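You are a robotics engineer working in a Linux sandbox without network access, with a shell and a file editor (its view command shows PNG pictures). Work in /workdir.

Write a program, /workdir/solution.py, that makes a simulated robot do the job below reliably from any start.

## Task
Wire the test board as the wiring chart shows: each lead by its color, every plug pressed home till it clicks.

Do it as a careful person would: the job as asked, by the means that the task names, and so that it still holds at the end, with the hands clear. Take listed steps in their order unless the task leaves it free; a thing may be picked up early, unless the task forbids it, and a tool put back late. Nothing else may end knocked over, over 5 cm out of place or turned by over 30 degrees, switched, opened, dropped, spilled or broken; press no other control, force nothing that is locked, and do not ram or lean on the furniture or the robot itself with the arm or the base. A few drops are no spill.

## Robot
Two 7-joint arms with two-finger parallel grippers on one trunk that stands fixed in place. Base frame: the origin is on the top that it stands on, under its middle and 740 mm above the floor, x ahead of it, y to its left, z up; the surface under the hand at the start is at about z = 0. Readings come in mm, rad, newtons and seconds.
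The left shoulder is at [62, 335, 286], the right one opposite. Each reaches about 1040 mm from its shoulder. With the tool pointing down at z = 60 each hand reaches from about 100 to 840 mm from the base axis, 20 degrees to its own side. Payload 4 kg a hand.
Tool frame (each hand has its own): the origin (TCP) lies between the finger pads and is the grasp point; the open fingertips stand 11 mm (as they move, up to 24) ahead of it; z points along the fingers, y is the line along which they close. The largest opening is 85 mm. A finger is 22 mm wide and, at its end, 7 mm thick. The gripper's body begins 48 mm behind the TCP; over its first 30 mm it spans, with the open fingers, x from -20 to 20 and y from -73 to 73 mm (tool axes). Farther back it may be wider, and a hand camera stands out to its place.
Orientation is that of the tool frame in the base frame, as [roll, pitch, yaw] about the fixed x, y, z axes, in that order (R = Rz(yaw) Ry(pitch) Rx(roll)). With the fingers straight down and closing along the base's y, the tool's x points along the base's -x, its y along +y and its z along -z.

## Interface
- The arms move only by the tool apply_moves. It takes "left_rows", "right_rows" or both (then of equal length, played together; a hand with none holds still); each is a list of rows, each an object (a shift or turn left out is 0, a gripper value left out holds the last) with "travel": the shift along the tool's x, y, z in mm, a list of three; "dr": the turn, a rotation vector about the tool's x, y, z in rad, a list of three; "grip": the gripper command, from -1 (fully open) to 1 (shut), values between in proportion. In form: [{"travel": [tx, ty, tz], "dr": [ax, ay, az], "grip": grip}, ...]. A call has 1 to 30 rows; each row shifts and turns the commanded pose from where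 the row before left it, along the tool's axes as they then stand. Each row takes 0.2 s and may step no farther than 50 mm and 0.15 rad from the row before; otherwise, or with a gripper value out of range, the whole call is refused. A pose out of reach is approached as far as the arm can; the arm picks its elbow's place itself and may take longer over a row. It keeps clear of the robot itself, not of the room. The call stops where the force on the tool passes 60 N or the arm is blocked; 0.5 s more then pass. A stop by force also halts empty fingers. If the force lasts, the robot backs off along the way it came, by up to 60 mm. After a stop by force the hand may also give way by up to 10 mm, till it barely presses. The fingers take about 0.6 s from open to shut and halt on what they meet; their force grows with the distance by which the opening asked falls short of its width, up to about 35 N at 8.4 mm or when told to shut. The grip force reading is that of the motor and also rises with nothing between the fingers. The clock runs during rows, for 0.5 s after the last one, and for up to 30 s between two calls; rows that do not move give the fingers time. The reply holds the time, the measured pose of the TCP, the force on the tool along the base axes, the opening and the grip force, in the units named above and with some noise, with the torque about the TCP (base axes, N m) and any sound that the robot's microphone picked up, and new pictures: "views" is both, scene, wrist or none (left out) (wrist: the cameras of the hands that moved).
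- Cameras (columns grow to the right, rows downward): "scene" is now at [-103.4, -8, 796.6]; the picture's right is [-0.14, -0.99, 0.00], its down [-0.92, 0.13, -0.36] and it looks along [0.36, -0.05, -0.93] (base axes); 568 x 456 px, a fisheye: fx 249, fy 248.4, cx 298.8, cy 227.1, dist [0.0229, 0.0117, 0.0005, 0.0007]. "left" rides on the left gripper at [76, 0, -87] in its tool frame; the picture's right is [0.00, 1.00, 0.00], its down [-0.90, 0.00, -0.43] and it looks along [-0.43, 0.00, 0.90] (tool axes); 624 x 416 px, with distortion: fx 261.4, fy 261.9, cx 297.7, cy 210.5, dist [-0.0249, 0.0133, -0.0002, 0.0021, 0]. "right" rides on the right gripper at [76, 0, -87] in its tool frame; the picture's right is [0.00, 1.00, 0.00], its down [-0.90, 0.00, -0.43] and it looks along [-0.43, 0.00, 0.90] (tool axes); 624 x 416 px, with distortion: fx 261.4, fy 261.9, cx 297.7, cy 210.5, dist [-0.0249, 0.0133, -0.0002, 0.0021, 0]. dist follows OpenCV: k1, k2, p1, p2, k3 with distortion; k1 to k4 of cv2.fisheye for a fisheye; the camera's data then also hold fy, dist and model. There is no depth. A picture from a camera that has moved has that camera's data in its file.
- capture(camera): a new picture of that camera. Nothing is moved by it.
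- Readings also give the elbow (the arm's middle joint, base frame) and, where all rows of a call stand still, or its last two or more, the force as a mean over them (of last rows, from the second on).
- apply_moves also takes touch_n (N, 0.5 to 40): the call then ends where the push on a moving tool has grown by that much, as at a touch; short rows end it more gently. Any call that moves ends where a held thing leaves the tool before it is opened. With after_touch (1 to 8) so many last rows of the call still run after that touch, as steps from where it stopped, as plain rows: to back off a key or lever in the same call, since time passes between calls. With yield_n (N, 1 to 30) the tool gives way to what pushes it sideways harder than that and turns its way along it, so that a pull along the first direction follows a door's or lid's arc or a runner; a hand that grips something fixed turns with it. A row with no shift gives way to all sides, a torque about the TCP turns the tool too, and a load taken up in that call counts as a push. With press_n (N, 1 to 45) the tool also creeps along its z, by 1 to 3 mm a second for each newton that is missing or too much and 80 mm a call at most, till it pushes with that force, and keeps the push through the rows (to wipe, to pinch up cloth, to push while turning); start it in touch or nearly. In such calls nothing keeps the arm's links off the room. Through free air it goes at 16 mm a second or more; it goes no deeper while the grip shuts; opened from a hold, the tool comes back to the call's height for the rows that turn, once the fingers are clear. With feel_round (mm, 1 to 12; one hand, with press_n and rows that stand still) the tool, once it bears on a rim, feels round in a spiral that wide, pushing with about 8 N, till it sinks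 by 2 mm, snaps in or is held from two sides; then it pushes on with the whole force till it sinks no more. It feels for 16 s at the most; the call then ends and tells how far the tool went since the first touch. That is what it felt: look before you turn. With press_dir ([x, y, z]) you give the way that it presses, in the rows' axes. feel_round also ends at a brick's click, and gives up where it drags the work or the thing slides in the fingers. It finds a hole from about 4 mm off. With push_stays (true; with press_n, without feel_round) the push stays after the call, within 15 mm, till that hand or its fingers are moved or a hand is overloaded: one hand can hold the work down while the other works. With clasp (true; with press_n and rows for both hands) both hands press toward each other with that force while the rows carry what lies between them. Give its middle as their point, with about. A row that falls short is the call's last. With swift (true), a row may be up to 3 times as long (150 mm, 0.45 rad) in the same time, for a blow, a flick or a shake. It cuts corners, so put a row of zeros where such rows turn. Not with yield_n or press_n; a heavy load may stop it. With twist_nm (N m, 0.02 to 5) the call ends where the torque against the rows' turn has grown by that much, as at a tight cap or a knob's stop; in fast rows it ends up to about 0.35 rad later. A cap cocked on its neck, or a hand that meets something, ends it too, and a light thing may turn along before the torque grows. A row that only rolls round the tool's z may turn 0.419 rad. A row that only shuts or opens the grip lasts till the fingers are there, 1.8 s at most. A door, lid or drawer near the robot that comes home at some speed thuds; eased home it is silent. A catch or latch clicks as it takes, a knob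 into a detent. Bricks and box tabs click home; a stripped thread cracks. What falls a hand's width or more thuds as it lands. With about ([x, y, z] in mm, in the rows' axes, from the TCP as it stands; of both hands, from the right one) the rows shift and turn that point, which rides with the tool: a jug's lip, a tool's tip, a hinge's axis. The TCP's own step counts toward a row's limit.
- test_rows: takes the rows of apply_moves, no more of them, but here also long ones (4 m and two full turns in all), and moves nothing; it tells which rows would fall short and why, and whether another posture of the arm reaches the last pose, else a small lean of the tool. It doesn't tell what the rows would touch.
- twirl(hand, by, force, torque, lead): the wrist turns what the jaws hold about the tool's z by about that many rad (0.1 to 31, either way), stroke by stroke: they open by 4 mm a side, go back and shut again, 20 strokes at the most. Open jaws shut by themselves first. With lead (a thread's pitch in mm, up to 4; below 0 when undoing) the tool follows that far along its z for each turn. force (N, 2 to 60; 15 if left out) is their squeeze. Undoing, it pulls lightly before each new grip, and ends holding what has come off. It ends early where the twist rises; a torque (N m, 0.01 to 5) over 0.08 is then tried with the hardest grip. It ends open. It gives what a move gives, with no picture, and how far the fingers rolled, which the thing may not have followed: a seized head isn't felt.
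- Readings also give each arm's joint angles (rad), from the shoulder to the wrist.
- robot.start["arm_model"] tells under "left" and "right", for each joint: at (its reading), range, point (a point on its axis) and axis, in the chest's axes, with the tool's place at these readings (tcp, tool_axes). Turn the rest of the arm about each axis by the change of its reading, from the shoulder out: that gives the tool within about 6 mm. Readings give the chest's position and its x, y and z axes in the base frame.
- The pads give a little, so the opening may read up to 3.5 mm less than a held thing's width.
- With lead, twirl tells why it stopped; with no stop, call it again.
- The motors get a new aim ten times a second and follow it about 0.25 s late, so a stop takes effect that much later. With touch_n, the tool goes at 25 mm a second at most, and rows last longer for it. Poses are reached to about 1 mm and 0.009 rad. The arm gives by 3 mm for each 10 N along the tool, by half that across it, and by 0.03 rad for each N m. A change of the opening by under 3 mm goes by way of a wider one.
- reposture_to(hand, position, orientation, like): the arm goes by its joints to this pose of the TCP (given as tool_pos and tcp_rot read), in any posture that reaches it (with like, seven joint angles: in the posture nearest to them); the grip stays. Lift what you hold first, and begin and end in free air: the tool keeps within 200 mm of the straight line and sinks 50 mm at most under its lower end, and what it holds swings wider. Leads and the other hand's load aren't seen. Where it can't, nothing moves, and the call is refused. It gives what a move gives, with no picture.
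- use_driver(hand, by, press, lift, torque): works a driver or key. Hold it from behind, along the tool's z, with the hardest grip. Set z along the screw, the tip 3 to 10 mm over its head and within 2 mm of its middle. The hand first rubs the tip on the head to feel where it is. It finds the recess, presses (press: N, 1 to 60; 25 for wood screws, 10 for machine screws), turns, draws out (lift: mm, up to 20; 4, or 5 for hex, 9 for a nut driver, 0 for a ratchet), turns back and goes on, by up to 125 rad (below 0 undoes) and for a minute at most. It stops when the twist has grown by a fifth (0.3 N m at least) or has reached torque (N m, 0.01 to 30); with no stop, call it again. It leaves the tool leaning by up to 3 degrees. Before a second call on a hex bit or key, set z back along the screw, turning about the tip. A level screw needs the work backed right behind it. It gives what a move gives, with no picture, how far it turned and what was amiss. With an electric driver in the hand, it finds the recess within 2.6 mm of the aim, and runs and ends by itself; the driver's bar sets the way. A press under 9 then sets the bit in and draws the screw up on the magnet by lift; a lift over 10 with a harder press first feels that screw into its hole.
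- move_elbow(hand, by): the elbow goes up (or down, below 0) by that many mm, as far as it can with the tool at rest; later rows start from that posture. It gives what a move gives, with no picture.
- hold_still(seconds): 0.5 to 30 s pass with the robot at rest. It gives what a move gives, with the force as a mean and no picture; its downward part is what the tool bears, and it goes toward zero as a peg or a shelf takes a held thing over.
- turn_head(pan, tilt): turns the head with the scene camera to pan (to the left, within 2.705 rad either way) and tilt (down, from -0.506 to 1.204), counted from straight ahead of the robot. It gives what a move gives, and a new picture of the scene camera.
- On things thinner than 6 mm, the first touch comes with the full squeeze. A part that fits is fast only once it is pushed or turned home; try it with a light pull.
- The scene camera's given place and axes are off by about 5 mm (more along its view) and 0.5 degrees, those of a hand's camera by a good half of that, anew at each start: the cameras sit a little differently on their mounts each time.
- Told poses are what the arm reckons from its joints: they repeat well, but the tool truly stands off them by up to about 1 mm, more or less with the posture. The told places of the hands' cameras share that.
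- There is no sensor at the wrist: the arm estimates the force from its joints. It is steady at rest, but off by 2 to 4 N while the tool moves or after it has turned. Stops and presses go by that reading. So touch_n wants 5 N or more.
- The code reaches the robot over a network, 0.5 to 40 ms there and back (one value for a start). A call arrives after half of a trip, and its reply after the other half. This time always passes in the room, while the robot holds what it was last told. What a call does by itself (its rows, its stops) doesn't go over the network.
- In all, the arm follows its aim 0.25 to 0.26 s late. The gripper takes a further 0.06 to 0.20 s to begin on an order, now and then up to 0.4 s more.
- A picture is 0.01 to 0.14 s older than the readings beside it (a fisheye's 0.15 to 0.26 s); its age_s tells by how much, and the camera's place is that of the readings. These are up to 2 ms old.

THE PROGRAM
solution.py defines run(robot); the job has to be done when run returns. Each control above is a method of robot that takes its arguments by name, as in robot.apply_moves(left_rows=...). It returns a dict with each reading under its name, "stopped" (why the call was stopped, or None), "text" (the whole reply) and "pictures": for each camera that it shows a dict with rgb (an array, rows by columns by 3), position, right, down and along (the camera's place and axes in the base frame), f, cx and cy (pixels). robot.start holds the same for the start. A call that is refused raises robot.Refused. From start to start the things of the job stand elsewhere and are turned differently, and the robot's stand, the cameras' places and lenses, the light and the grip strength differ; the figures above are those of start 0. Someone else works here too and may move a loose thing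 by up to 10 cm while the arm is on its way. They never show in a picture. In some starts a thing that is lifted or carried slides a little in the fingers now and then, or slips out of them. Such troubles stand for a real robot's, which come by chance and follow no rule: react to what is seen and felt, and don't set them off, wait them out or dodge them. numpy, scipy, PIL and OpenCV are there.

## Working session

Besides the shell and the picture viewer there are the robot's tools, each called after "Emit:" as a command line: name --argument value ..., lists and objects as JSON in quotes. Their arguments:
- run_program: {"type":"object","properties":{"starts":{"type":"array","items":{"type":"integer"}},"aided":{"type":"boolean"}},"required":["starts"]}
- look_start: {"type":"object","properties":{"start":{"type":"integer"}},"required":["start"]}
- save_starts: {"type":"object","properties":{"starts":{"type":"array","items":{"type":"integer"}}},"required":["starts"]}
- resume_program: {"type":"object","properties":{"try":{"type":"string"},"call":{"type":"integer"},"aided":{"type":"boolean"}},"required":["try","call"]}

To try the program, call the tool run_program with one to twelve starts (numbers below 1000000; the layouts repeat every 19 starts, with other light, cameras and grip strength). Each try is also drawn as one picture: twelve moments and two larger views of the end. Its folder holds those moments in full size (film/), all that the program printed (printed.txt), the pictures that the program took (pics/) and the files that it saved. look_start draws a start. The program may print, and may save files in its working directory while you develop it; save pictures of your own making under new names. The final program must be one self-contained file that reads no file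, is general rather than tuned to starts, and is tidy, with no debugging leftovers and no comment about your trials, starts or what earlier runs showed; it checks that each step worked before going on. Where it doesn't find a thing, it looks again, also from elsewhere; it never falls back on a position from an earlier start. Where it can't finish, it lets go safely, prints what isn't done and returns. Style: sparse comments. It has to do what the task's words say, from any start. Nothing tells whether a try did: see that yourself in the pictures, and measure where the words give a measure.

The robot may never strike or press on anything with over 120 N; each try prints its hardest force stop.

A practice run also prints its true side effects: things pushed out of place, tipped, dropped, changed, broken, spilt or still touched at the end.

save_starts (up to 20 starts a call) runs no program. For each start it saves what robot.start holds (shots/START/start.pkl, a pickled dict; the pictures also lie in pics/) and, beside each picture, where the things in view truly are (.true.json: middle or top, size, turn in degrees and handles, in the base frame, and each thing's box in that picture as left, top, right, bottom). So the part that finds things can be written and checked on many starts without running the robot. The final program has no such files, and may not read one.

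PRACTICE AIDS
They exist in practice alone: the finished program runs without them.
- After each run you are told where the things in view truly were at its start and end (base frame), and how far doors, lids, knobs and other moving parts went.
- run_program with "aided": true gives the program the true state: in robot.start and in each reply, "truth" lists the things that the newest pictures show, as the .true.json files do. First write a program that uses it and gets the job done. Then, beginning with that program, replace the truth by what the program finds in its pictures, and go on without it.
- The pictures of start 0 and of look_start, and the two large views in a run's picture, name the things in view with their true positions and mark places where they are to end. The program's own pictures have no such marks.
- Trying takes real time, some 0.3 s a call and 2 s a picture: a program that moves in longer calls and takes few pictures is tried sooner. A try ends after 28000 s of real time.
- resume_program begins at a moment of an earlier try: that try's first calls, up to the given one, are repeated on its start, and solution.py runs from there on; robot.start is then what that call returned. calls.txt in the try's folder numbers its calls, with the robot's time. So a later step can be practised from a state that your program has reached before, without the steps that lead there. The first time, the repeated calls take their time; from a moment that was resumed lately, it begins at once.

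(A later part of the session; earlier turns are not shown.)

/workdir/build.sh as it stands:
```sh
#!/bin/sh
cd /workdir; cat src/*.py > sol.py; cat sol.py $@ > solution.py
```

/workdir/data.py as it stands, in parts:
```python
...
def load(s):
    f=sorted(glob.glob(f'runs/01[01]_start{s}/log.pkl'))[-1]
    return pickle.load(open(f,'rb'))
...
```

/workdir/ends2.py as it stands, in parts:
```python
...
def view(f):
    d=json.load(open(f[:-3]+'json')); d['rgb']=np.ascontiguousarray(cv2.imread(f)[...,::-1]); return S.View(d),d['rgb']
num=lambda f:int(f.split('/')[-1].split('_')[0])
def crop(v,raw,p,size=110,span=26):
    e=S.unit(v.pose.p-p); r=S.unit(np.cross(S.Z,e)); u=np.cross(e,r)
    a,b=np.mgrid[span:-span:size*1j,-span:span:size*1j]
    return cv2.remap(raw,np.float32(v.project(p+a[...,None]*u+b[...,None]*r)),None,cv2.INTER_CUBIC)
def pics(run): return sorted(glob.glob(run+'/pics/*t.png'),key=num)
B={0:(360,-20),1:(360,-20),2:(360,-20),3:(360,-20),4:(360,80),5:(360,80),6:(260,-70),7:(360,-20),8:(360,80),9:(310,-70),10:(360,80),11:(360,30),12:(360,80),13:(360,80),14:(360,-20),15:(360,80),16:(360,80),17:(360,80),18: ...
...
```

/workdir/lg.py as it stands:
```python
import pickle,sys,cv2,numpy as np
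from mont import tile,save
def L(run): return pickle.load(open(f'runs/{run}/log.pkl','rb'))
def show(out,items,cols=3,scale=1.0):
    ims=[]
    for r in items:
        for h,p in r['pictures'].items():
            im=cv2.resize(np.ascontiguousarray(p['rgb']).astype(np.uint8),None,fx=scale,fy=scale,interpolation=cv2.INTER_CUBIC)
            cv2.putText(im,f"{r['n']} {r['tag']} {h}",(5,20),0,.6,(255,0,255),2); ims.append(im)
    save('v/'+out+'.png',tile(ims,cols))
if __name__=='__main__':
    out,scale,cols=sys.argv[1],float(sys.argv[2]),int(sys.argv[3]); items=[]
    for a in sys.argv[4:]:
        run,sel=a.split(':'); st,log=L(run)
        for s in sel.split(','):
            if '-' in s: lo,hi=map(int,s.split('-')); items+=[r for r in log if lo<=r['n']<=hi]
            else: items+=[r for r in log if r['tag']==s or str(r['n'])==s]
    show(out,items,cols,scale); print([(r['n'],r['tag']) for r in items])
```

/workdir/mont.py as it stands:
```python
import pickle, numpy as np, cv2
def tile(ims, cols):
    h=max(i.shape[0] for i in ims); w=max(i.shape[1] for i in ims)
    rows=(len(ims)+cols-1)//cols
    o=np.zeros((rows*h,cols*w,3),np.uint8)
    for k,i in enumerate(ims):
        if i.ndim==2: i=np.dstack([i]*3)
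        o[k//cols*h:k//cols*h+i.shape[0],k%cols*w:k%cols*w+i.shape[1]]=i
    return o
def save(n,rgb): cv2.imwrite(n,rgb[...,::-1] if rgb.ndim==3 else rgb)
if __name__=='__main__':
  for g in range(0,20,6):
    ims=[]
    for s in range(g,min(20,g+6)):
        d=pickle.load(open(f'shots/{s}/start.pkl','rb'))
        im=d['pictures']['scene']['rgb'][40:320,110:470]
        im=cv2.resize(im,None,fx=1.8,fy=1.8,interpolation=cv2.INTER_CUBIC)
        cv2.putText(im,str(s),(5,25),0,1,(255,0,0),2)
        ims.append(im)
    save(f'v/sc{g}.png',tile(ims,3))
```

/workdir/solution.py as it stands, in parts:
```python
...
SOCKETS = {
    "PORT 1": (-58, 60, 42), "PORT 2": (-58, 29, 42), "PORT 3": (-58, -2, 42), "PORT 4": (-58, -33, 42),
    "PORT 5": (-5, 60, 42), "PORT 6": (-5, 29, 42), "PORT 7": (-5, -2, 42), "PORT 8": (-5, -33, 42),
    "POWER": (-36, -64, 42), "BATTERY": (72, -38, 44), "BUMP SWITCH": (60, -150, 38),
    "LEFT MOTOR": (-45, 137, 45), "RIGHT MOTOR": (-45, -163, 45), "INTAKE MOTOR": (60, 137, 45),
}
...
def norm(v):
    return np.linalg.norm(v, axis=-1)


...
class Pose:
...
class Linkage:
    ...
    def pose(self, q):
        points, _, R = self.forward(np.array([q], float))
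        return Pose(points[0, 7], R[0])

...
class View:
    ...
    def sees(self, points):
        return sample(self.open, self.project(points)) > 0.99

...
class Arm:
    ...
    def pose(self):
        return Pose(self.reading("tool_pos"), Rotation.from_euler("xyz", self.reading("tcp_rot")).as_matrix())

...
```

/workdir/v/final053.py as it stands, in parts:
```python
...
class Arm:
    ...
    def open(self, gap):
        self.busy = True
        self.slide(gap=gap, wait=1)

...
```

```bash
cd /workdir && cat > one.py <<'E'
import sys,cv2,numpy as np
from ends2 import *
run,name=sys.argv[1],sys.argv[2]
st=int(run.split('start')[1]); b=S.Pose((*B[st%19],0)); p=b(S.SOCKETS[name])+4*S.Z
out=[]
for f in pics(run)[::-1]:
    v,raw=view(f)
    if v.sees(p) and S.norm(v.pose.p-p)<330:
        c=crop(v,raw,p,200,30); cv2.putText(c,str(num(f)),(2,14),0,.5,(255,0,255),2); out.append(c)
    if len(out)>=30: break
while len(out)%6: out.append(out[0]*0)
save('v/a.png',np.vstack([np.hstack(out[i:i+6]) for i in range(0,len(out),6)]))
E
timeout 100 python3 one.py runs/053_start463 'RIGHT MOTOR'; cat runs/053_start463/printed.txt; ls runs/053_start454/pics | wc -l; cat runs/053_start454/pics/$(ls runs/053_start454/pics | grep json | sed -n 50p); sed -n 1130,1260p solution.py
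```

```text
The green lead: the fingers missed its cable.
All leads are wired as the chart shows.
806
{"position": [307.9, 218.3, 171.8], "right": [-0.0257, -0.9997, 0.0031], "down": [-0.9938, 0.0259, 0.109], "along": [-0.109, -0.0003, -0.9941], "f": 261.4, "cx": 297.7, "cy": 210.5, "fy": 261.9, "dist": [-0.0249, 0.0133, -0.0002, 0.0021, 0], "model": "radial", "age_s": 0.102}                if stops:
                    return
            except Trouble as trouble:
                problem = trouble
        raise Trouble(f"the {self.hand} hand can't get to {goal.p.round()}: {problem}")

    def swing(self, q, pose):
        reply = self.command("reposture_to", hand=self.hand, position=pose.p.tolist(), like=q.tolist(),
                             orientation=Rotation.from_matrix(pose.R).as_euler("xyz").tolist())
        arrived = not reply["stopped"] and self.pose.gap(pose)[0] < 8
        self.aim = pose if arrived else self.pose
        if not arrived:
            raise Trouble(reply["stopped"] or "it fell short")

    def viewpoint(self, target, distance, yaw, lean):
        R = leaning(yaw, lean)
        return Pose(target - R @ (distance * self.SIGHT + self.eye), R)

    def look_from(self, wishes):
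        """Takes a picture from the best of these poses, each with a cost, that is easy to get to."""
        options = []
        for cost, goal in sorted(wishes, key=lambda wish: wish[0]):
            if len(options) > 2 and cost > min(option[0] for option in options):
                break
            ahead = goal([(0, 0, 0), (0, 0, -300)])[:, 0].min() > 20
            if ahead and self.room.headroom(goal(finger_points(self.gap))).min() > 0 and self.hand_clearance(goal, self.gap) > 20:
                postures = self.postures(goal)
                if len(postures[0]):
                    options.append((cost + 0.6 * (self.effort(self.q, postures[0]) + postures[1]).min(), goal, postures))
        for _, goal, postures in sorted(options, key=lambda option: option[0])[:3]:
            with suppress(Trouble):
                self.travel(goal, postures)
                return self.look()
        raise Trouble(f"the {self.hand} camera can't get a view")

    def look_along(self, target, distance, yaw, lean):
        return self.look_from([(farther / 40 + abs(swing) / 25 + abs(tip) / 12,
                                self.viewpoint(np.asarray(target, float), distance + farther, yaw + swing, lean + tip))
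                               for farther in (0, 50, 120) for swing in range(-160, 181, 20) for tip in (0, 12, -12, 24)])

    def look_at(self, target, distance, earlier=(), leans=(-12, 12, 36)):
        """Looks down at a point, from another direction than the earlier views did."""
        wishes = []
        for farther, yaw, lean in product((0, 50, 120), range(0, 360, 20), leans):
            goal = self.viewpoint(target, distance + farther, yaw, lean)
            back = unit(goal(self.eye) - target)
            sameness = max([0] + [1 - norm(back - unit(view.pose.p - target)) / 0.7 for view in earlier]) ** 2
            sight = target + np.outer(np.arange(20, distance, 12), back)
            hidden = np.minimum(self.room.distance(sight), trunk_distance(sight)).min() < 12
            wishes.append((farther / 60 + 4 * sameness + 3 * hidden, goal))
        return self.look_from(wishes)

    def rise(self, height, step=14, **options):
        """Goes straight up, as far as there is room; tells why it stopped early."""
        for z in np.arange(height, self.aim.p[2] + 5, -15):
            goal = Pose((*self.aim.p[:2], z), self.aim.R)
            if len(self.postures(goal)[0]) and self.hand_clearance(goal, self.gap) > 0:
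                return self.slide(goal, step=step, **options)["stopped"]
        return None

    def lift(self, height, pull=14):
        """Slowly raises what the fingers hold, and puts it back if that takes more than a light pull."""
        start = Pose(self.pose.p, self.aim.R)
        if start.gap(self.aim)[0] > 1.5:  # easing off a push would feel like a pull
            self.slide(start)
        if self.rise(height, step=5, touch_n=pull):
            self.hold = None
            self.slide(start, step=5, touch_n=pull)
            raise Trouble("it is caught on something")

    def open(self, gap):
        self.busy = True
        self.slide(gap=gap, wait=1)

    def park(self):
        """Waits at its own side, with the elbow out of the other arm's way."""
        goal = Pose((200, 630 * self.side, 320), leaning(125 * self.side, 0))
        if self.pose.gap(goal)[0] > 10:
            options, costs = self.postures(goal)
            elbows = self.linkage.forward(options)[0][:, 3]
            self.travel(goal, (options, costs + abs(elbows[:, 0] - 20) / 25))
        self.rest = self.rods()


# ---------------------------------------------------------------- planning a plug's way

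class Hold:
    """A plug between the fingers: its middle in the tool frame, its slant from the tool's z, and which way it is gripped."""
    STRAIGHT, ASKEW = 7.0, 21.0

    def __init__(self, colour, middle, slant, wide=True):
        self.colour, self.middle, self.slant, self.wide = colour, middle, slant, wide
        self.pose = Pose(middle, turn(Y, slant) @ ALONG_TOOL)
        sides = [0, 1, 2] if wide else [0, 2, 1]
        self.body, self.prong = BODY[sides], PIN if colour == ROUND_LEAD else BLADE[sides]
        self.tip = self.pose((BODY[0] + 2 * self.prong[0]) * X)

    def swivelled(self, slant):
        side = self.pose(box_skin(-self.body * (1, 0, 1), self.body * (1, 0, 1), 1))
        pivot = np.average(side, 0, 1e-6 + ((abs(side[:, 0]) < 11) & (side[:, 2] < finger_reach(16))))
        return Hold(self.colour, pivot + turn(Y, slant - self.slant) @ (self.middle - pivot), slant, self.wide)

    def straightened(self):
        return self.swivelled(self.STRAIGHT)

    def upright_at(self, point, yaw):
        R = leaning(yaw, -self.slant)
        return Pose(point - R @ self.tip, R)

    def measured(self, view, tool, trust):
        """The hold that best fits the plug's edges in the hand's own picture; trust draws it toward this one."""
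        down, across = (cv2.Sobel(np.log(view.rgb + 15), cv2.CV_32F, *way, ksize=1) for way in ((0, 1), (1, 0)))
        out = np.cross(Y, unit((self.middle - tool.local(view.pose.p)) * (1, 0, 1)))
        dx, dz, slants = np.mgrid[-12:12.1:0.4, -6:6.1:1.5, -30:86:2.5].reshape(3, -1)
        middles, turns = self.middle + np.outer(dx, X) + np.outer(dz, Z), turn(Y, slants) @ ALONG_TOOL

        def shown(image, x, z, beyond, ys):
            return sample(image, view.project(tool((middles + turns @ (x, 0, z) + beyond * out)[:, None] + np.outer(ys, Y))))

        def edge(*where, slope=down):
            steep = norm(shown(slope, *where))
            return 0.1 + (steep / (steep + 0.25)).mean(1)

        length, half, thick = self.body - 1.3
        if self.colour == ROUND_LEAD:
            tip, stem = edge(18.5, 0, 1.9, (0,)), edge(17, 0, 0, (-2.5, 2.5), slope=across)
        else:
            _, y, z = self.prong - (0, 0.5, 1)
            tip, stem = edge(24, z, 0, (-1.5, 0, 1.5)), edge(21, z, -1, (-y, y), slope=across)
        front, ridge = edge(length, thick, 0.2, (-5, -2, 2, 5)), edge(-length, thick, -0.5, (-5, 5))
        sides, collar = (0.7 - half, half - 0.7), edge(-23, 2.3, -0.4, (0,))
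```

View /workdir/v/a.png

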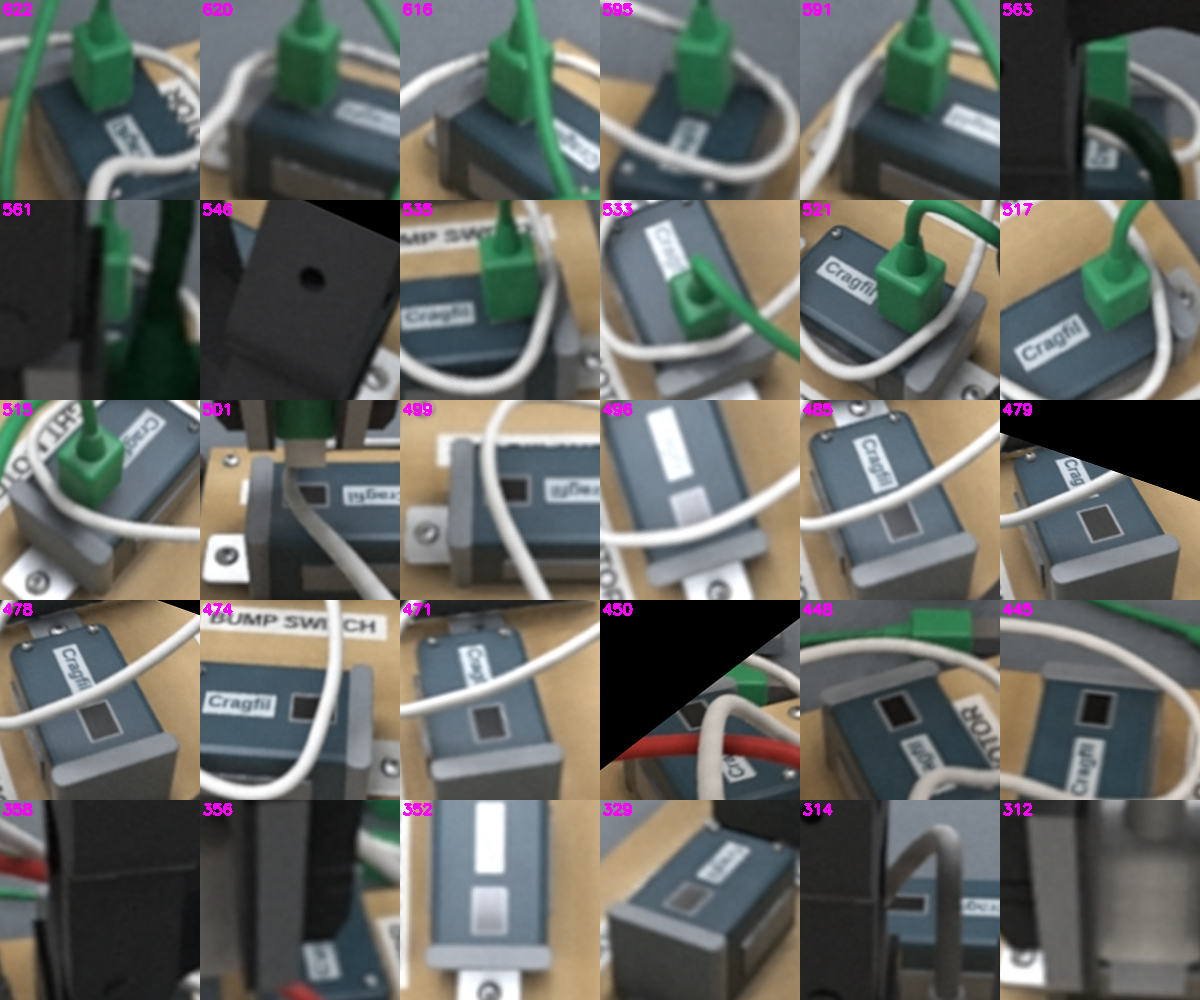

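```bash
cd /workdir && cat > seq.py <<'E'
import sys,glob,json,numpy as np
run=sys.argv[1]
P={}
for f in glob.glob(run+'/pics/*.json'):
    n=f.split('/')[-1]
    if 'true' in n: continue
    d=json.load(open(f)); P[int(n.split('_')[0])]=(n.split('_')[1][0],np.round(d['position']).astype(int).tolist())
prev=0; out=[]
for l in open(run+'/calls.txt'):
    w=l.split()
    try: k=int(w[0])
    except: continue
    t=float(w[1])
    if int(sys.argv[2])<=k<=int(sys.argv[3]): out.append(f"{k}:{w[3][0]}{t-prev:.1f}"+(f"<{P[k][0]}{P[k][1]}>" if k in P else ""))
    prev=t
print(' '.join(out))
E
python3 seq.py runs/053_start454 53 760
```

```text
53:r3.9 54:r3.8<l[232, 118, 266]> 55:r3.9 56:r1.7<l[339, 152, 277]> 57:r1.5 58:a0.8 59:r3.0<l[350, 117, 289]> 60:r2.0 61:a0.8 62:r4.0 63:r2.6<l[460, 52, 376]> 64:a1.3 65:a1.2<l[404, 14, 289]> 66:a1.4 67:a1.6 68:a0.7 69:a2.0 70:a1.4 71:a3.1 72:a0.8 73:r3.1 74:r2.1<r[338, -392, 237]> 75:a0.9 76:a1.6 77:a1.1 78:a2.3<r[288, -237, 199]> 79:a1.4 80:a1.5 81:a1.2 82:a0.9 83:a1.5<r[394, -266, 196]> 84:a2.4<r[395, -266, 162]> 85:a1.3 86:r1.8<r[395, -266, 141]> 87:a0.8 88:r2.4 89:a0.7 90:r2.0 91:r1.8<r[395, -266, 205]> 92:a0.7 93:r2.5 94:r2.1 95:a0.8 96:r2.1 97:a0.7 98:r7.8 99:r3.1 100:a1.3 101:a1.4 102:a0.9 103:a1.9 104:a1.7 105:a1.6 106:a0.7 107:a3.8 108:r2.0 109:r2.8<r[358, 0, 354]> 110:a0.9 111:a2.1<r[242, 123, 327]> 112:a2.2 113:a1.1 114:a1.0<r[339, 282, 327]> 115:a1.5 116:a3.1 117:a1.4 118:r2.1<r[369, 42, 227]> 119:a0.8 120:r3.3<r[516, -98, 202]> 121:a0.7 122:r2.8 123:a1.3 124:a1.2 125:a1.4<r[339, -61, 181]> 126:a1.6 127:a0.7 128:a2.0 129:a1.4 130:a1.1 131:a1.2 132:a0.9 133:a1.6 134:a3.1 135:a1.3 136:r2.7 137:r2.6 138:r2.3 139:a0.8 140:r2.2 141:a0.7 142:r3.8 143:r2.4 144:a1.3 145:a1.2<r[200, -78, 262]> 146:a1.4 147:a1.6 148:a0.8<r[112, -79, 203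]> 149:a1.8 150:a1.3 151:a3.2<r[158, -55, 189]> 152:a0.7<r[166, -61, 158]> 153:r7.6 154:a0.9<r[169, -63, 136]> 155:a1.5 156:a1.2 157:a2.3 158:a1.4 159:a1.5 160:a1.1 161:a1.0 162:a1.5 163:a2.4 164:a1.3 165:r1.5 166:a0.7 167:r2.2 168:r2.0<l[258, 434, 258]> 169:a0.7 170:r3.9<l[215, 509, 200]> 171:a0.7 172:r2.4 173:a0.8 174:r4.5<l[276, 393, 195]> 175:a0.7<l[276, 392, 162]> 176:r5.3 177:r2.7 178:a1.3<l[276, 392, 140]> 179:a1.2 180:a1.4 181:a1.5 182:a0.8<l[276, 392, 206]> 183:a2.3 184:a1.3 185:a3.2 186:a0.7 187:r3.9 188:r3.6 189:a0.9 190:a1.6 191:a1.6 192:a2.9 193:a1.4 194:a1.5 195:a1.2 196:a0.9 197:a1.5 198:a2.6<l[360, 158, 353]> 199:a1.3 200:r1.6 201:a0.7<l[264, -2, 327]> 202:r2.2 203:r2.0<l[422, -108, 327]> 204:a0.8 205:r3.8<l[515, 243, 228]> 206:a0.7 207:r2.4 208:a0.8<l[376, 203, 191]> 209:r4.4 210:a0.7 211:r3.6 212:r2.3<l[412, 289, 210]> 213:a1.3<l[412, 285, 176]> 214:a1.2 215:a1.4<l[412, 284, 153]> 216:a1.6 217:a0.7 218:a1.9 219:a1.5 220:a3.2<l[412, 284, 219]> 221:a0.7 222:r3.3 223:r3.3 224:a1.0 225:a1.5 226:a1.1 227:a2.8 228:a1.3 229:a2.1 230:a0.8 231:r1.9 232:r1.8 233:a0.7 234:a1.3 235:a0.8 236:a0.8<l[360, 159, 354]> 237:a2.2 238:a2.4 239:a1.5<l[264, -2, 327]> 240:a1.3 241:a1.8<l[423, -108, 327]> 242:a1.9 243:a1.2<l[514, 247, 228]> 244:a0.9 245:a1.6 246:a2.3<l[376, 207, 191]> 247:a1.4 248:r1.7 249:a0.7 250:r3.3<l[428, 257, 204]> 251:r1.4<l[427, 253, 170]> 252:a0.8 253:r9.3<l[429, 250, 146]> 254:a1.4 255:a1.3 256:a1.4 257:a1.6<l[430, 249, 210]> 258:a0.8 259:a2.1 260:a1.5 261:a4.3 262:a0.8 263:r3.5 264:r3.3 265:a1.4 266:a1.5 267:a1.1<l[418, 258, 255]> 268:a2.4 269:a1.0 270:a1.5<l[419, 121, 233]> 271:a2.8 272:a0.7<l[419, 122, 181]> 273:r5.2 274:a0.7 275:a1.7 276:a0.7 277:a1.0 278:a2.2 279:a2.3 280:a1.6 281:a1.5 282:a1.8 283:a1.7 284:a1.2 285:a0.9 286:a1.5 287:a2.6<l[434,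 187, 249]> 288:a1.3 289:r2.5 290:r2.5<l[395, 389, 204]> 291:r2.5 292:r2.8 293:a0.7 294:r3.2<l[295, 396, 198]> 295:r2.4<l[302, 391, 166]> 296:a0.7 297:r4.2<l[303, 391, 144]> 298:r3.0 299:a1.4 300:a1.1 301:a1.4<l[303, 391, 234]> 302:a1.7 303:a0.8 304:a1.8 305:a1.4 306:a3.1 307:a0.8 308:r3.4 309:r2.3 310:a1.0 311:a1.5 312:a1.7<l[364, 123, 291]> 313:a2.4 314:a1.3<l[355, 54, 263]> 315:a1.5 316:a1.2<l[354, 53, 183]> 317:a0.9 318:a1.6 319:a2.5 320:a1.3 321:r1.8 322:a0.7 323:r2.4 324:a0.8 325:r2.0 326:r1.8 327:a0.7 328:r2.6 329:r2.2 330:a0.8 331:r5.0 332:a0.7 333:r4.8 334:r1.1<r[310, -442, 236]> 335:a1.3 336:a1.2 337:a0.8<r[316, -278, 198]> 338:a2.0 339:a1.5 340:a1.7 341:a3.4 342:r2.4<r[376, -359, 196]> 343:r3.1<r[375, -360, 163]> 344:a1.1 345:a1.5<r[376, -359, 142]> 346:a1.6 347:a1.1 348:a1.0 349:a1.5<r[376, -359, 207]> 350:a3.0 351:a1.3 352:r1.7 353:a0.7 354:r4.5 355:a0.8 356:r3.8 357:a1.4 358:a1.1 359:a1.5 360:a1.6 361:a0.7 362:a1.9 363:a1.5 364:a3.2 365:a0.7<r[358, 0, 354]> 366:r3.1 367:r2.4<r[242, 122, 328]> 368:a1.1 369:a1.5 370:a1.2<r[339, 282, 327]> 371:a2.8 372:a0.9 373:a1.4<r[373, 14, 227]> 374:a2.1 375:a0.8<r[434, -120, 191]> 376:r2.2 377:r1.6 378:a1.1 379:a1.5<r[470, -181, 160]> 380:a1.2 381:a1.5 382:a0.9 383:a1.0 384:a1.3 385:a2.2 386:a0.7 387:r2.3 388:r1.5 389:a0.9 390:a1.5 391:a1.2 392:a1.5 393:a1.4 394:a2.1 395:a0.7 396:r3.1 397:r2.9<r[297, -78, 256]> 398:a0.7 399:a1.5<r[217, 45, 219]> 400:a0.8 401:a1.1 402:a1.4 403:a17.1<r[165, -14, 189]> 404:a3.0<r[162, -8, 154]> 405:a0.7 406:r4.7<r[162, -9, 132]> 407:r3.8 408:a0.7 409:a1.5 410:a0.8<r[162, -10, 196]> 411:a0.9 412:a2.1 413:a2.4 414:a1.5 415:a1.4 416:a1.7 417:a1.8 418:a1.1 419:a1.1 420:a1.6<r[293, -1, 252]> 421:a2.5 422:a1.2 423:r2.2 424:a0.8 425:r2.9 426:a0.8 427:r3.7 428:a0.7 429:r5.1 430:r3.7 431:r3.7 432:r2.5<r[335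, 2, 254]> 433:a0.7 434:r2.7 435:r2.3 436:a0.7 437:r3.7 438:a0.8 439:r2.0 440:r2.0 441:a0.7<r[356, 5, 255]> 442:r2.3 443:r2.1 444:r2.2<r[355, 147, 253]> 445:r2.7 446:a0.7<r[355, 146, 173]> 447:r2.8 448:r2.3 449:a0.8 450:r3.2 451:a0.7 452:r2.5<r[363, 159, 231]> 453:r2.2 454:a0.8 455:r2.6<r[356, -69, 244]> 456:r2.3 457:a0.8<r[357, -72, 161]> 458:r11.5 459:r2.2 460:r2.3 461:a0.7 462:r1.6 463:a0.7 464:r3.0 465:r2.1 466:r2.0 467:r2.8 468:r2.2 469:a0.8 470:r3.4 471:a0.8<r[239, -144, 236]> 472:r5.6 473:a0.8<r[377, -100, 247]> 474:r4.3 475:r2.8 476:r2.8<r[334, -272, 217]> 477:r2.8 478:r2.2 479:a0.8 480:r4.5 481:a0.8<l[272, 518, 347]> 482:r4.0 483:r2.6 484:a1.4<l[167, 198, 378]> 485:a1.1 486:a1.5<l[354, 309, 320]> 487:a1.5 488:a0.8 489:a1.9<l[310, 105, 318]> 490:a1.5 491:a3.3 492:a0.8 493:r3.3 494:r2.7<r[166, -453, 348]> 495:a1.1 496:a1.6 497:a1.1 498:a2.4<r[243, -207, 345]> 499:a1.1 500:a0.9<r[22, -95, 345]> 501:a1.4 502:a2.3 503:a0.8<r[356, -150, 320]> 504:r2.9 505:r5.7 506:r5.6<r[310, 52, 318]> 507:a0.7 508:a1.6 509:a0.7 510:a0.9<r[625, -238, 236]> 511:a1.8 512:a4.2<r[622, -241, 246]> 513:a1.1 514:a1.3 515:a1.8 516:a1.9 517:a1.2 518:a0.9 519:a1.6<l[378, 210, 268]> 520:a2.5 521:a1.3<l[378, 87, 254]> 522:r4.5 523:r4.5<l[509, 130, 272]> 524:r4.4 525:r2.3 526:a0.7 527:r2.7 528:a0.8 529:r3.2<r[319, -201, 251]> 530:a1.3 531:a1.1<r[199, -184, 199]> 532:a1.5 533:a1.6 534:a0.7 535:a2.2<r[282, -192, 200]> 536:a1.4<r[296, -172, 164]> 537:a3.7 538:a0.8<r[290, -184, 144]> 539:r7.3 540:a1.1 541:a1.5 542:a1.2 543:a2.3<r[290, -184, 212]> 544:a1.6 545:a1.5 546:a1.1 547:a1.0 548:a1.5 549:a2.4 550:a1.3 551:r1.8 552:a0.8 553:r2.4 554:r2.3<r[329, -89, 275]> 555:a0.7 556:r3.9 557:a0.7 558:r2.6<r[422, -174, 228]> 559:r2.4 560:a0.8<r[422, -172, 167]> 561:r4.3 562:a0.7 563:r10.8 564:a1.3 565:a1.2 566:a1.6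 567:a1.6 568:a0.8 569:a1.8 570:a1.3 571:a3.1 572:a0.8 573:r4.2 574:r4.7 575:r3.6 576:a1.2 577:a1.5 578:a1.6<l[203, 390, 238]> 579:a2.4 580:a1.3<l[185, 290, 219]> 581:a1.4 582:a1.1 583:a1.1<l[201, 303, 195]> 584:a1.6<l[202, 303, 162]> 585:a2.3 586:a1.6<l[202, 303, 140]> 587:r1.9 588:a0.7 589:r2.5 590:r2.2<l[203, 303, 215]> 591:a0.8 592:r3.9 593:a0.7 594:r2.7 595:r2.3 596:a0.8 597:r5.5 598:a0.7 599:r3.6 600:r2.5 601:r2.6 602:r2.2 603:r2.1 604:r2.2 605:r2.3<l[361, 159, 354]> 606:r2.7 607:r2.8 608:a1.2<l[263, -2, 327]> 609:a1.5 610:a1.5<l[423, -108, 327]> 611:a1.7 612:a0.7 613:a2.1<l[368, 368, 227]> 614:a1.5 615:a0.8<l[400, 211, 237]> 616:a6.3 617:a0.7 618:r3.1<l[170, 326, 199]> 619:r1.6<l[186, 348, 162]> 620:a1.1 621:a1.6<l[186, 349, 141]> 622:a1.6 623:a3.0 624:a1.5 625:a1.4 626:a1.1<l[187, 349, 205]> 627:a1.0 628:a1.5 629:a2.5 630:a1.4 631:r2.1 632:a0.7 633:r2.4 634:a0.7 635:r2.7 636:r2.3 637:a0.8 638:r3.3 639:r2.7 640:a0.8 641:r3.4 642:a0.7<l[360, 158, 354]> 643:r2.6 644:a0.7 645:r4.5<l[264, -1, 327]> 646:a0.7 647:r7.0<l[423, -108, 327]> 648:r5.8 649:a1.4 650:a1.1<l[365, 368, 228]> 651:a1.4 652:a1.6 653:a0.8<l[396, 249, 245]> 654:a2.0 655:a1.3 656:a1.3 657:a1.0 658:a1.7 659:a1.6 660:a1.9 661:a1.2 662:a0.9 663:a1.5 664:a3.0<r[398, 308, 187]> 665:a1.3<r[396, 305, 154]> 666:r3.3 667:a0.8<r[376, 308, 139]> 668:r6.5 669:a0.8 670:r6.2 671:a1.4 672:a1.1<r[375, 308, 279]> 673:a1.4 674:a1.6 675:a0.8 676:a1.8 677:a1.3 678:a3.8 679:a0.7 680:r7.7 681:a1.1 682:a1.5 683:a1.2 684:a2.9 685:a1.4 686:a1.5 687:a1.1 688:a1.0<r[361, -5, 355]> 689:a1.5 690:a2.6<r[245, 118, 329]> 691:a1.1 692:r2.4 693:a0.7<r[487, 156, 327]> 694:r2.4 695:r2.0 696:a0.8<r[283, -143, 235]> 697:r4.7 698:a0.8<r[171, -90, 198]> 699:r3.2 700:r2.5<r[149, 4, 227]> 701:r2.1 702:a0.8<r[282, -58, 191]> 703:r5.0 704:a0.7 705:r7.2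 706:r4.7<r[232, -180, 196]> 707:r5.6<r[223, -181, 164]> 708:a1.4 709:a1.1<r[219, -182, 143]> 710:a1.4 711:a1.7 712:a0.7 713:a1.9 714:a1.5 715:a3.2 716:a0.7 717:r4.6 718:r3.6 719:a1.2 720:a1.5 721:a1.1 722:a3.0 723:a1.1 724:a1.0<r[215, -171, 250]> 725:a1.3 726:a2.5<r[106, -70, 200]> 727:a0.8 728:r2.0 729:r2.0<r[158, -97, 194]> 730:a0.8<r[157, -96, 162]> 731:r3.3 732:a1.1<r[157, -96, 141]> 733:a1.7 734:a1.1 735:a1.6 736:a0.9<r[158, -96, 215]> 737:a0.9 738:a1.4 739:a2.7 740:a0.8 741:r2.8 742:r2.1 743:a0.8 744:a1.7 745:a0.7 746:a0.9 747:a1.7 748:a17.1 749:a1.4 750:a1.3<r[362, 0, 355]> 751:a1.7 752:a1.8 753:a1.2<r[298, 188, 327]> 754:a0.9 755:a1.5 756:a2.6<r[479, 200, 327]> 757:a1.3 758:r2.2 759:r1.9 760:a0.7<r[331, -226, 227]>
```

View /workdir/runs/053_start454/film.png

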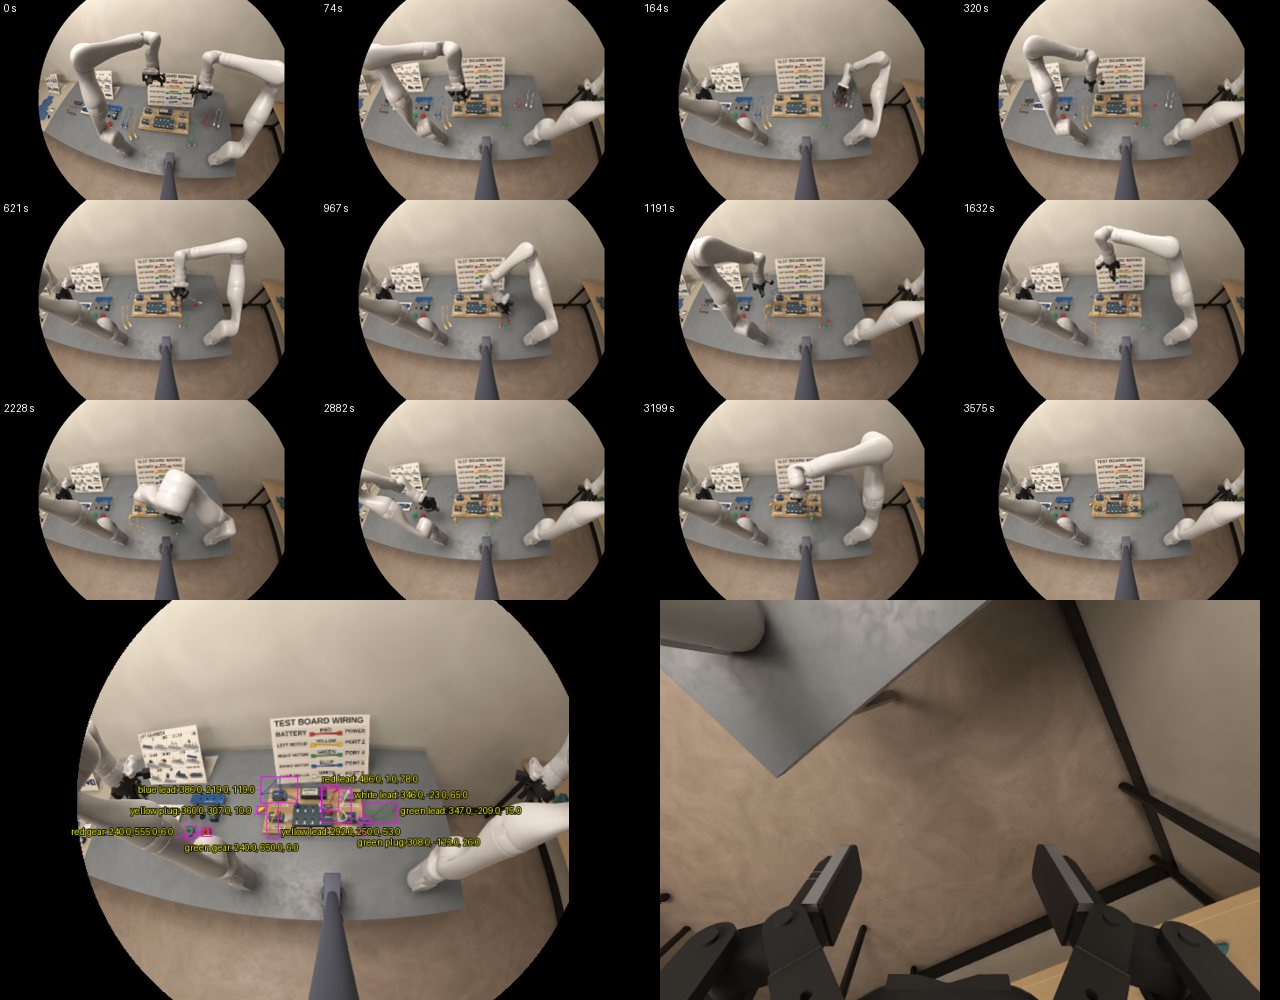

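```bash
cd /workdir && cat resume.py | head -60; cat final.py; ls src; grep -n "80 /" src/*.py; grep -h -i "loos\|grip_force\|squeeze" runs/05[0-2]*/printed.txt | head -20
```

```text
import sys,pickle,base64,re,zlib,os
from lg import L
run,n,code=sys.argv[1],int(sys.argv[2]),sys.argv[3]
st,log=L(run); e=[r for r in log if 'cal' in r][0]
seats={}; wide=True
for l in open(f'runs/{run}/printed.txt'):
    m=re.search(r'#(\d+)\]',l)
    if m and int(m[1])>n: break
    if 'held gap' in l: wide=float(l.split('held gap')[1].split()[0])>15.1
    if ' light ' in l: yaw=float(l.split()[-1])
    if 'SEATED' in l: seats[l.split("'")[1]]=(yaw,wide)
S=dict(st=st,cal=e['cal'],chart=e['chart'],tall=e['tall'],low=e['low'],seats=seats,seated=[x for x in log if x['n']<=n and 'seated' in x][-1]['seated'],hold=[x for x in log if x['n']<=n and 'hold' in x][-1]['hold'])
open('v/tail.py','w').write(f'''
import base64,zlib
S=pickle.loads(zlib.decompress(base64.b64decode({base64.b64encode(zlib.compress(pickle.dumps(S)))!r})))
def _run(robot):
    class Rb: start=S['st']
    job=Job(Rb); room=job.room; job.link.robot=robot; job.link.readings.update(robot.start); cal=S['cal']
    for a in job.arms: a.board=Pose(*cal[a.hand][:2]); a.mount=cal[a.hand][2]; a.aim=a.pose; a.rest=a.rods()
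    room.board=job.left.board.toward(job.right.board,.5); room.chart=Pose(*S['chart']); room.wall=room.chart.p[0]+CHART_FOOT; room.tall,room.low=S['tall'],S['low']
    job.wiring=dict(red=('BATTERY','POWER'),yellow=('LEFT MOTOR','PORT 2'),green=('RIGHT MOTOR','PORT 3'),blue=('INTAKE MOTOR','PORT 5'),white=('BUMP SWITCH','PORT 8'))
    room.seated=S['seated']; job.seats=S['seats']; arm=min(job.arms,key=lambda a:a.pose.p[2])
    {code}
    debug('end',job)
''')
os.system('./build.sh dbg.py v/tail.py')
import ast,glob,re
src=''.join(open(f).read() for f in sorted(glob.glob('/workdir/src/*.py')))
lines=src.split('\n')
for n in ast.walk(ast.parse(src)):
    if isinstance(n,ast.Expr) and isinstance(n.value,ast.Call) and getattr(n.value.func,'id','')=='debug':
        assert n.lineno==n.end_lineno
        a=n.value.args
        lines[n.lineno-1]=' '*n.col_offset+ast.get_source_segment(src,a[-1]) if a[0].value=='push' else None
out='\n'.join(l for l in lines if l is not None)
tree=ast.parse(out); assert 'debug' not in out and 'truth' not in out
open('/workdir/solution.py','w').write(out)
import collections
words=collections.Counter(re.findall(r'[A-Za-z_]\w*',out))
for n in ast.walk(tree):
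    name=n.name if isinstance(n,(ast.FunctionDef,ast.ClassDef)) else n.id if isinstance(n,ast.Name) else n.attr if isinstance(n,ast.Attribute) and isinstance(n.ctx,ast.Store) else (n.asname or n.name) if isinstance(n,ast.alias) else None
    if name and words[name]==1 and name not in dir(__builtins__) and not name.startswith('__') and name!='run': print('once:',name)
    if isinstance(n,ast.FunctionDef):
        loads={m.id for m in ast.walk(n) if isinstance(m,ast.Name) and isinstance(m.ctx,ast.Load)}
        stores={m.id for m in ast.walk(n) if isinstance(m,ast.Name) and isinstance(m.ctx,ast.Store)}|{a.arg for a in n.args.args}
        if stores-loads-{'_','self'}: print('unused in',n.name,stores-loads-{'_','self'})
print(len(out.split('\n')),'lines; longest',max(map(len,out.split('\n'))))
a_head.py
b_kin.py
c_cam.py
d_board.py
d_chart.py
d_plug.py
e_arm.py
f_plan.py
g_job.py
src/g_job.py:319:        arm.reach(arc[0], gap=arm.gap - 80 / np.clip(arm.reading("grip_force"), 24, 44), wait=2)  # loose enough for the plug to turn
The green lead: no loose plug of it is to be seen.
The blue lead: no loose plug of it is to be seen.
The blue lead: no loose plug of it is to be seen.
```

```bash
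cd /workdir && cat > solution.py <<'E'
import numpy as np
def run(robot):
    def show(t,r): print(t, r['right_finger_gap'], r['right_grip_force'], r['right_tool_pos'], r.get('stopped'))
    r=robot.start; show('start',r)
    g=r['right_finger_gap']; F=r['right_grip_force']; print('program would ask', g-80/np.clip(F,24,44))
    for d in (7,5,4,3.3,2.7,2.2,1.8):
        r=robot.apply_moves(right_rows=[{'grip':float(1-(g-d)/42.5)},{},{}]); show(d,r)
        r=robot.apply_moves(right_rows=[{'grip':1},{},{}]); show('  shut',r)
E
```

```text
(no output)
```

Emit:
resume_program --try "053_start454" --call 76

```text
start 454: the program ran to its end; ended at 196 s after 14 calls; force stops 0; side effects: none; picture: runs/054_start454/film.png
truly, at the start (base frame, mm): red lead middle [463.0, -326.0, 3.0]; red plug middle [376.0, -254.0, 7.0], turned -119.0 degrees; red plug middle [355.0, -291.0, 7.0], turned -119.0 degrees; yellow lead middle [275.0, 347.0, 3.0]; yellow plug middle [160.0, 322.0, 7.0], turned -55.0 degrees; yellow plug middle [184.0, 288.0, 7.0], turned -55.0 degrees; green lead middle [292.0, -150.0, 3.0]; green plug middle [177.0, -131.0, 7.0], turned -83.0 degrees; green plug middle [182.0, -173.0, 7.0], turned -83.0 degrees; blue lead middle [367.0, 411.0, 3.0]; blue plug middle [255.0, 434.0, 7.0], turned -91.0 degrees; blue plug middle [254.0, 392.0, 7.0], turned -91.0 degrees; white lead middle [456.0, -411.0, 3.0]; white plug middle [358.0, -351.0, 7.0], turned -111.0 degrees; white plug middle [343.0, -390.0, 7.0], turned -111.0 degrees; wiring chart middle [610.0, 52.0, 133.0], turned -86.0 degrees
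truly, at the end (base frame, mm): red lead middle [455.0, -164.0, 19.0]; red plug middle [361.0, -101.0, 22.0], turned 35.0 degrees; red plug middle [372.0, -250.0, 8.0], turned 164.0 degrees; yellow lead middle [275.0, 347.0, 3.0]; yellow plug middle [160.0, 322.0, 7.0], turned -55.0 degrees; yellow plug middle [184.0, 288.0, 7.0], turned -55.0 degrees; green lead middle [292.0, -150.0, 3.0]; green plug middle [177.0, -131.0, 7.0], turned -83.0 degrees; green plug middle [182.0, -173.0, 7.0], turned -83.0 degrees; blue lead middle [367.0, 411.0, 3.0]; blue plug middle [255.0, 434.0, 7.0], turned -91.0 degrees; blue plug middle [254.0, 392.0, 7.0], turned -91.0 degrees; white lead middle [456.0, -411.0, 3.0]; white plug middle [358.0, -351.0, 7.0], turned -111.0 degrees; white plug middle [343.0, -390.0, 7.0], turned -111.0 degrees; wiring chart middle [610.0, 52.0, 133.0], turned -86.0 degrees
start 16.1 45.0 [344.1, -59.6, 73.3] None
program would ask 14.281818181818183
7 16.1 28.1 [344.1, -59.7, 73.2] None
  shut 16.1 44.3 [344.0, -59.7, 73.1] None
5 16.1 24.1 [344.0, -59.7, 73.0] None
  shut 16.1 44.8 [344.2, -59.7, 73.8] None
4 16.1 19.6 [344.1, -59.7, 73.7] None
  shut 16.1 44.8 [344.1, -59.7, 73.6] None
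3.3 16.1 15.4 [344.1, -59.7, 73.5] None
  shut 16.1 45.0 [344.0, -59.6, 73.4] None
2.7 16.1 11.2 [344.0, -59.6, 73.3] None
  shut 16.1 44.8 [343.9, -59.8, 73.3] None
2.2 16.1 8.0 [343.9, -59.8, 73.2] None
  shut 16.1 44.6 [343.8, -59.8, 73.1] None
1.8 14.0 0.1 [343.8, -59.8, 73.1] None
  shut 0.0 36.1 [343.8, -59.8, 73.0] None
```

```bash
cd /workdir && cp solution.py v/probe.py; cp v/final053.py solution.py
```

```text
(no output)
```

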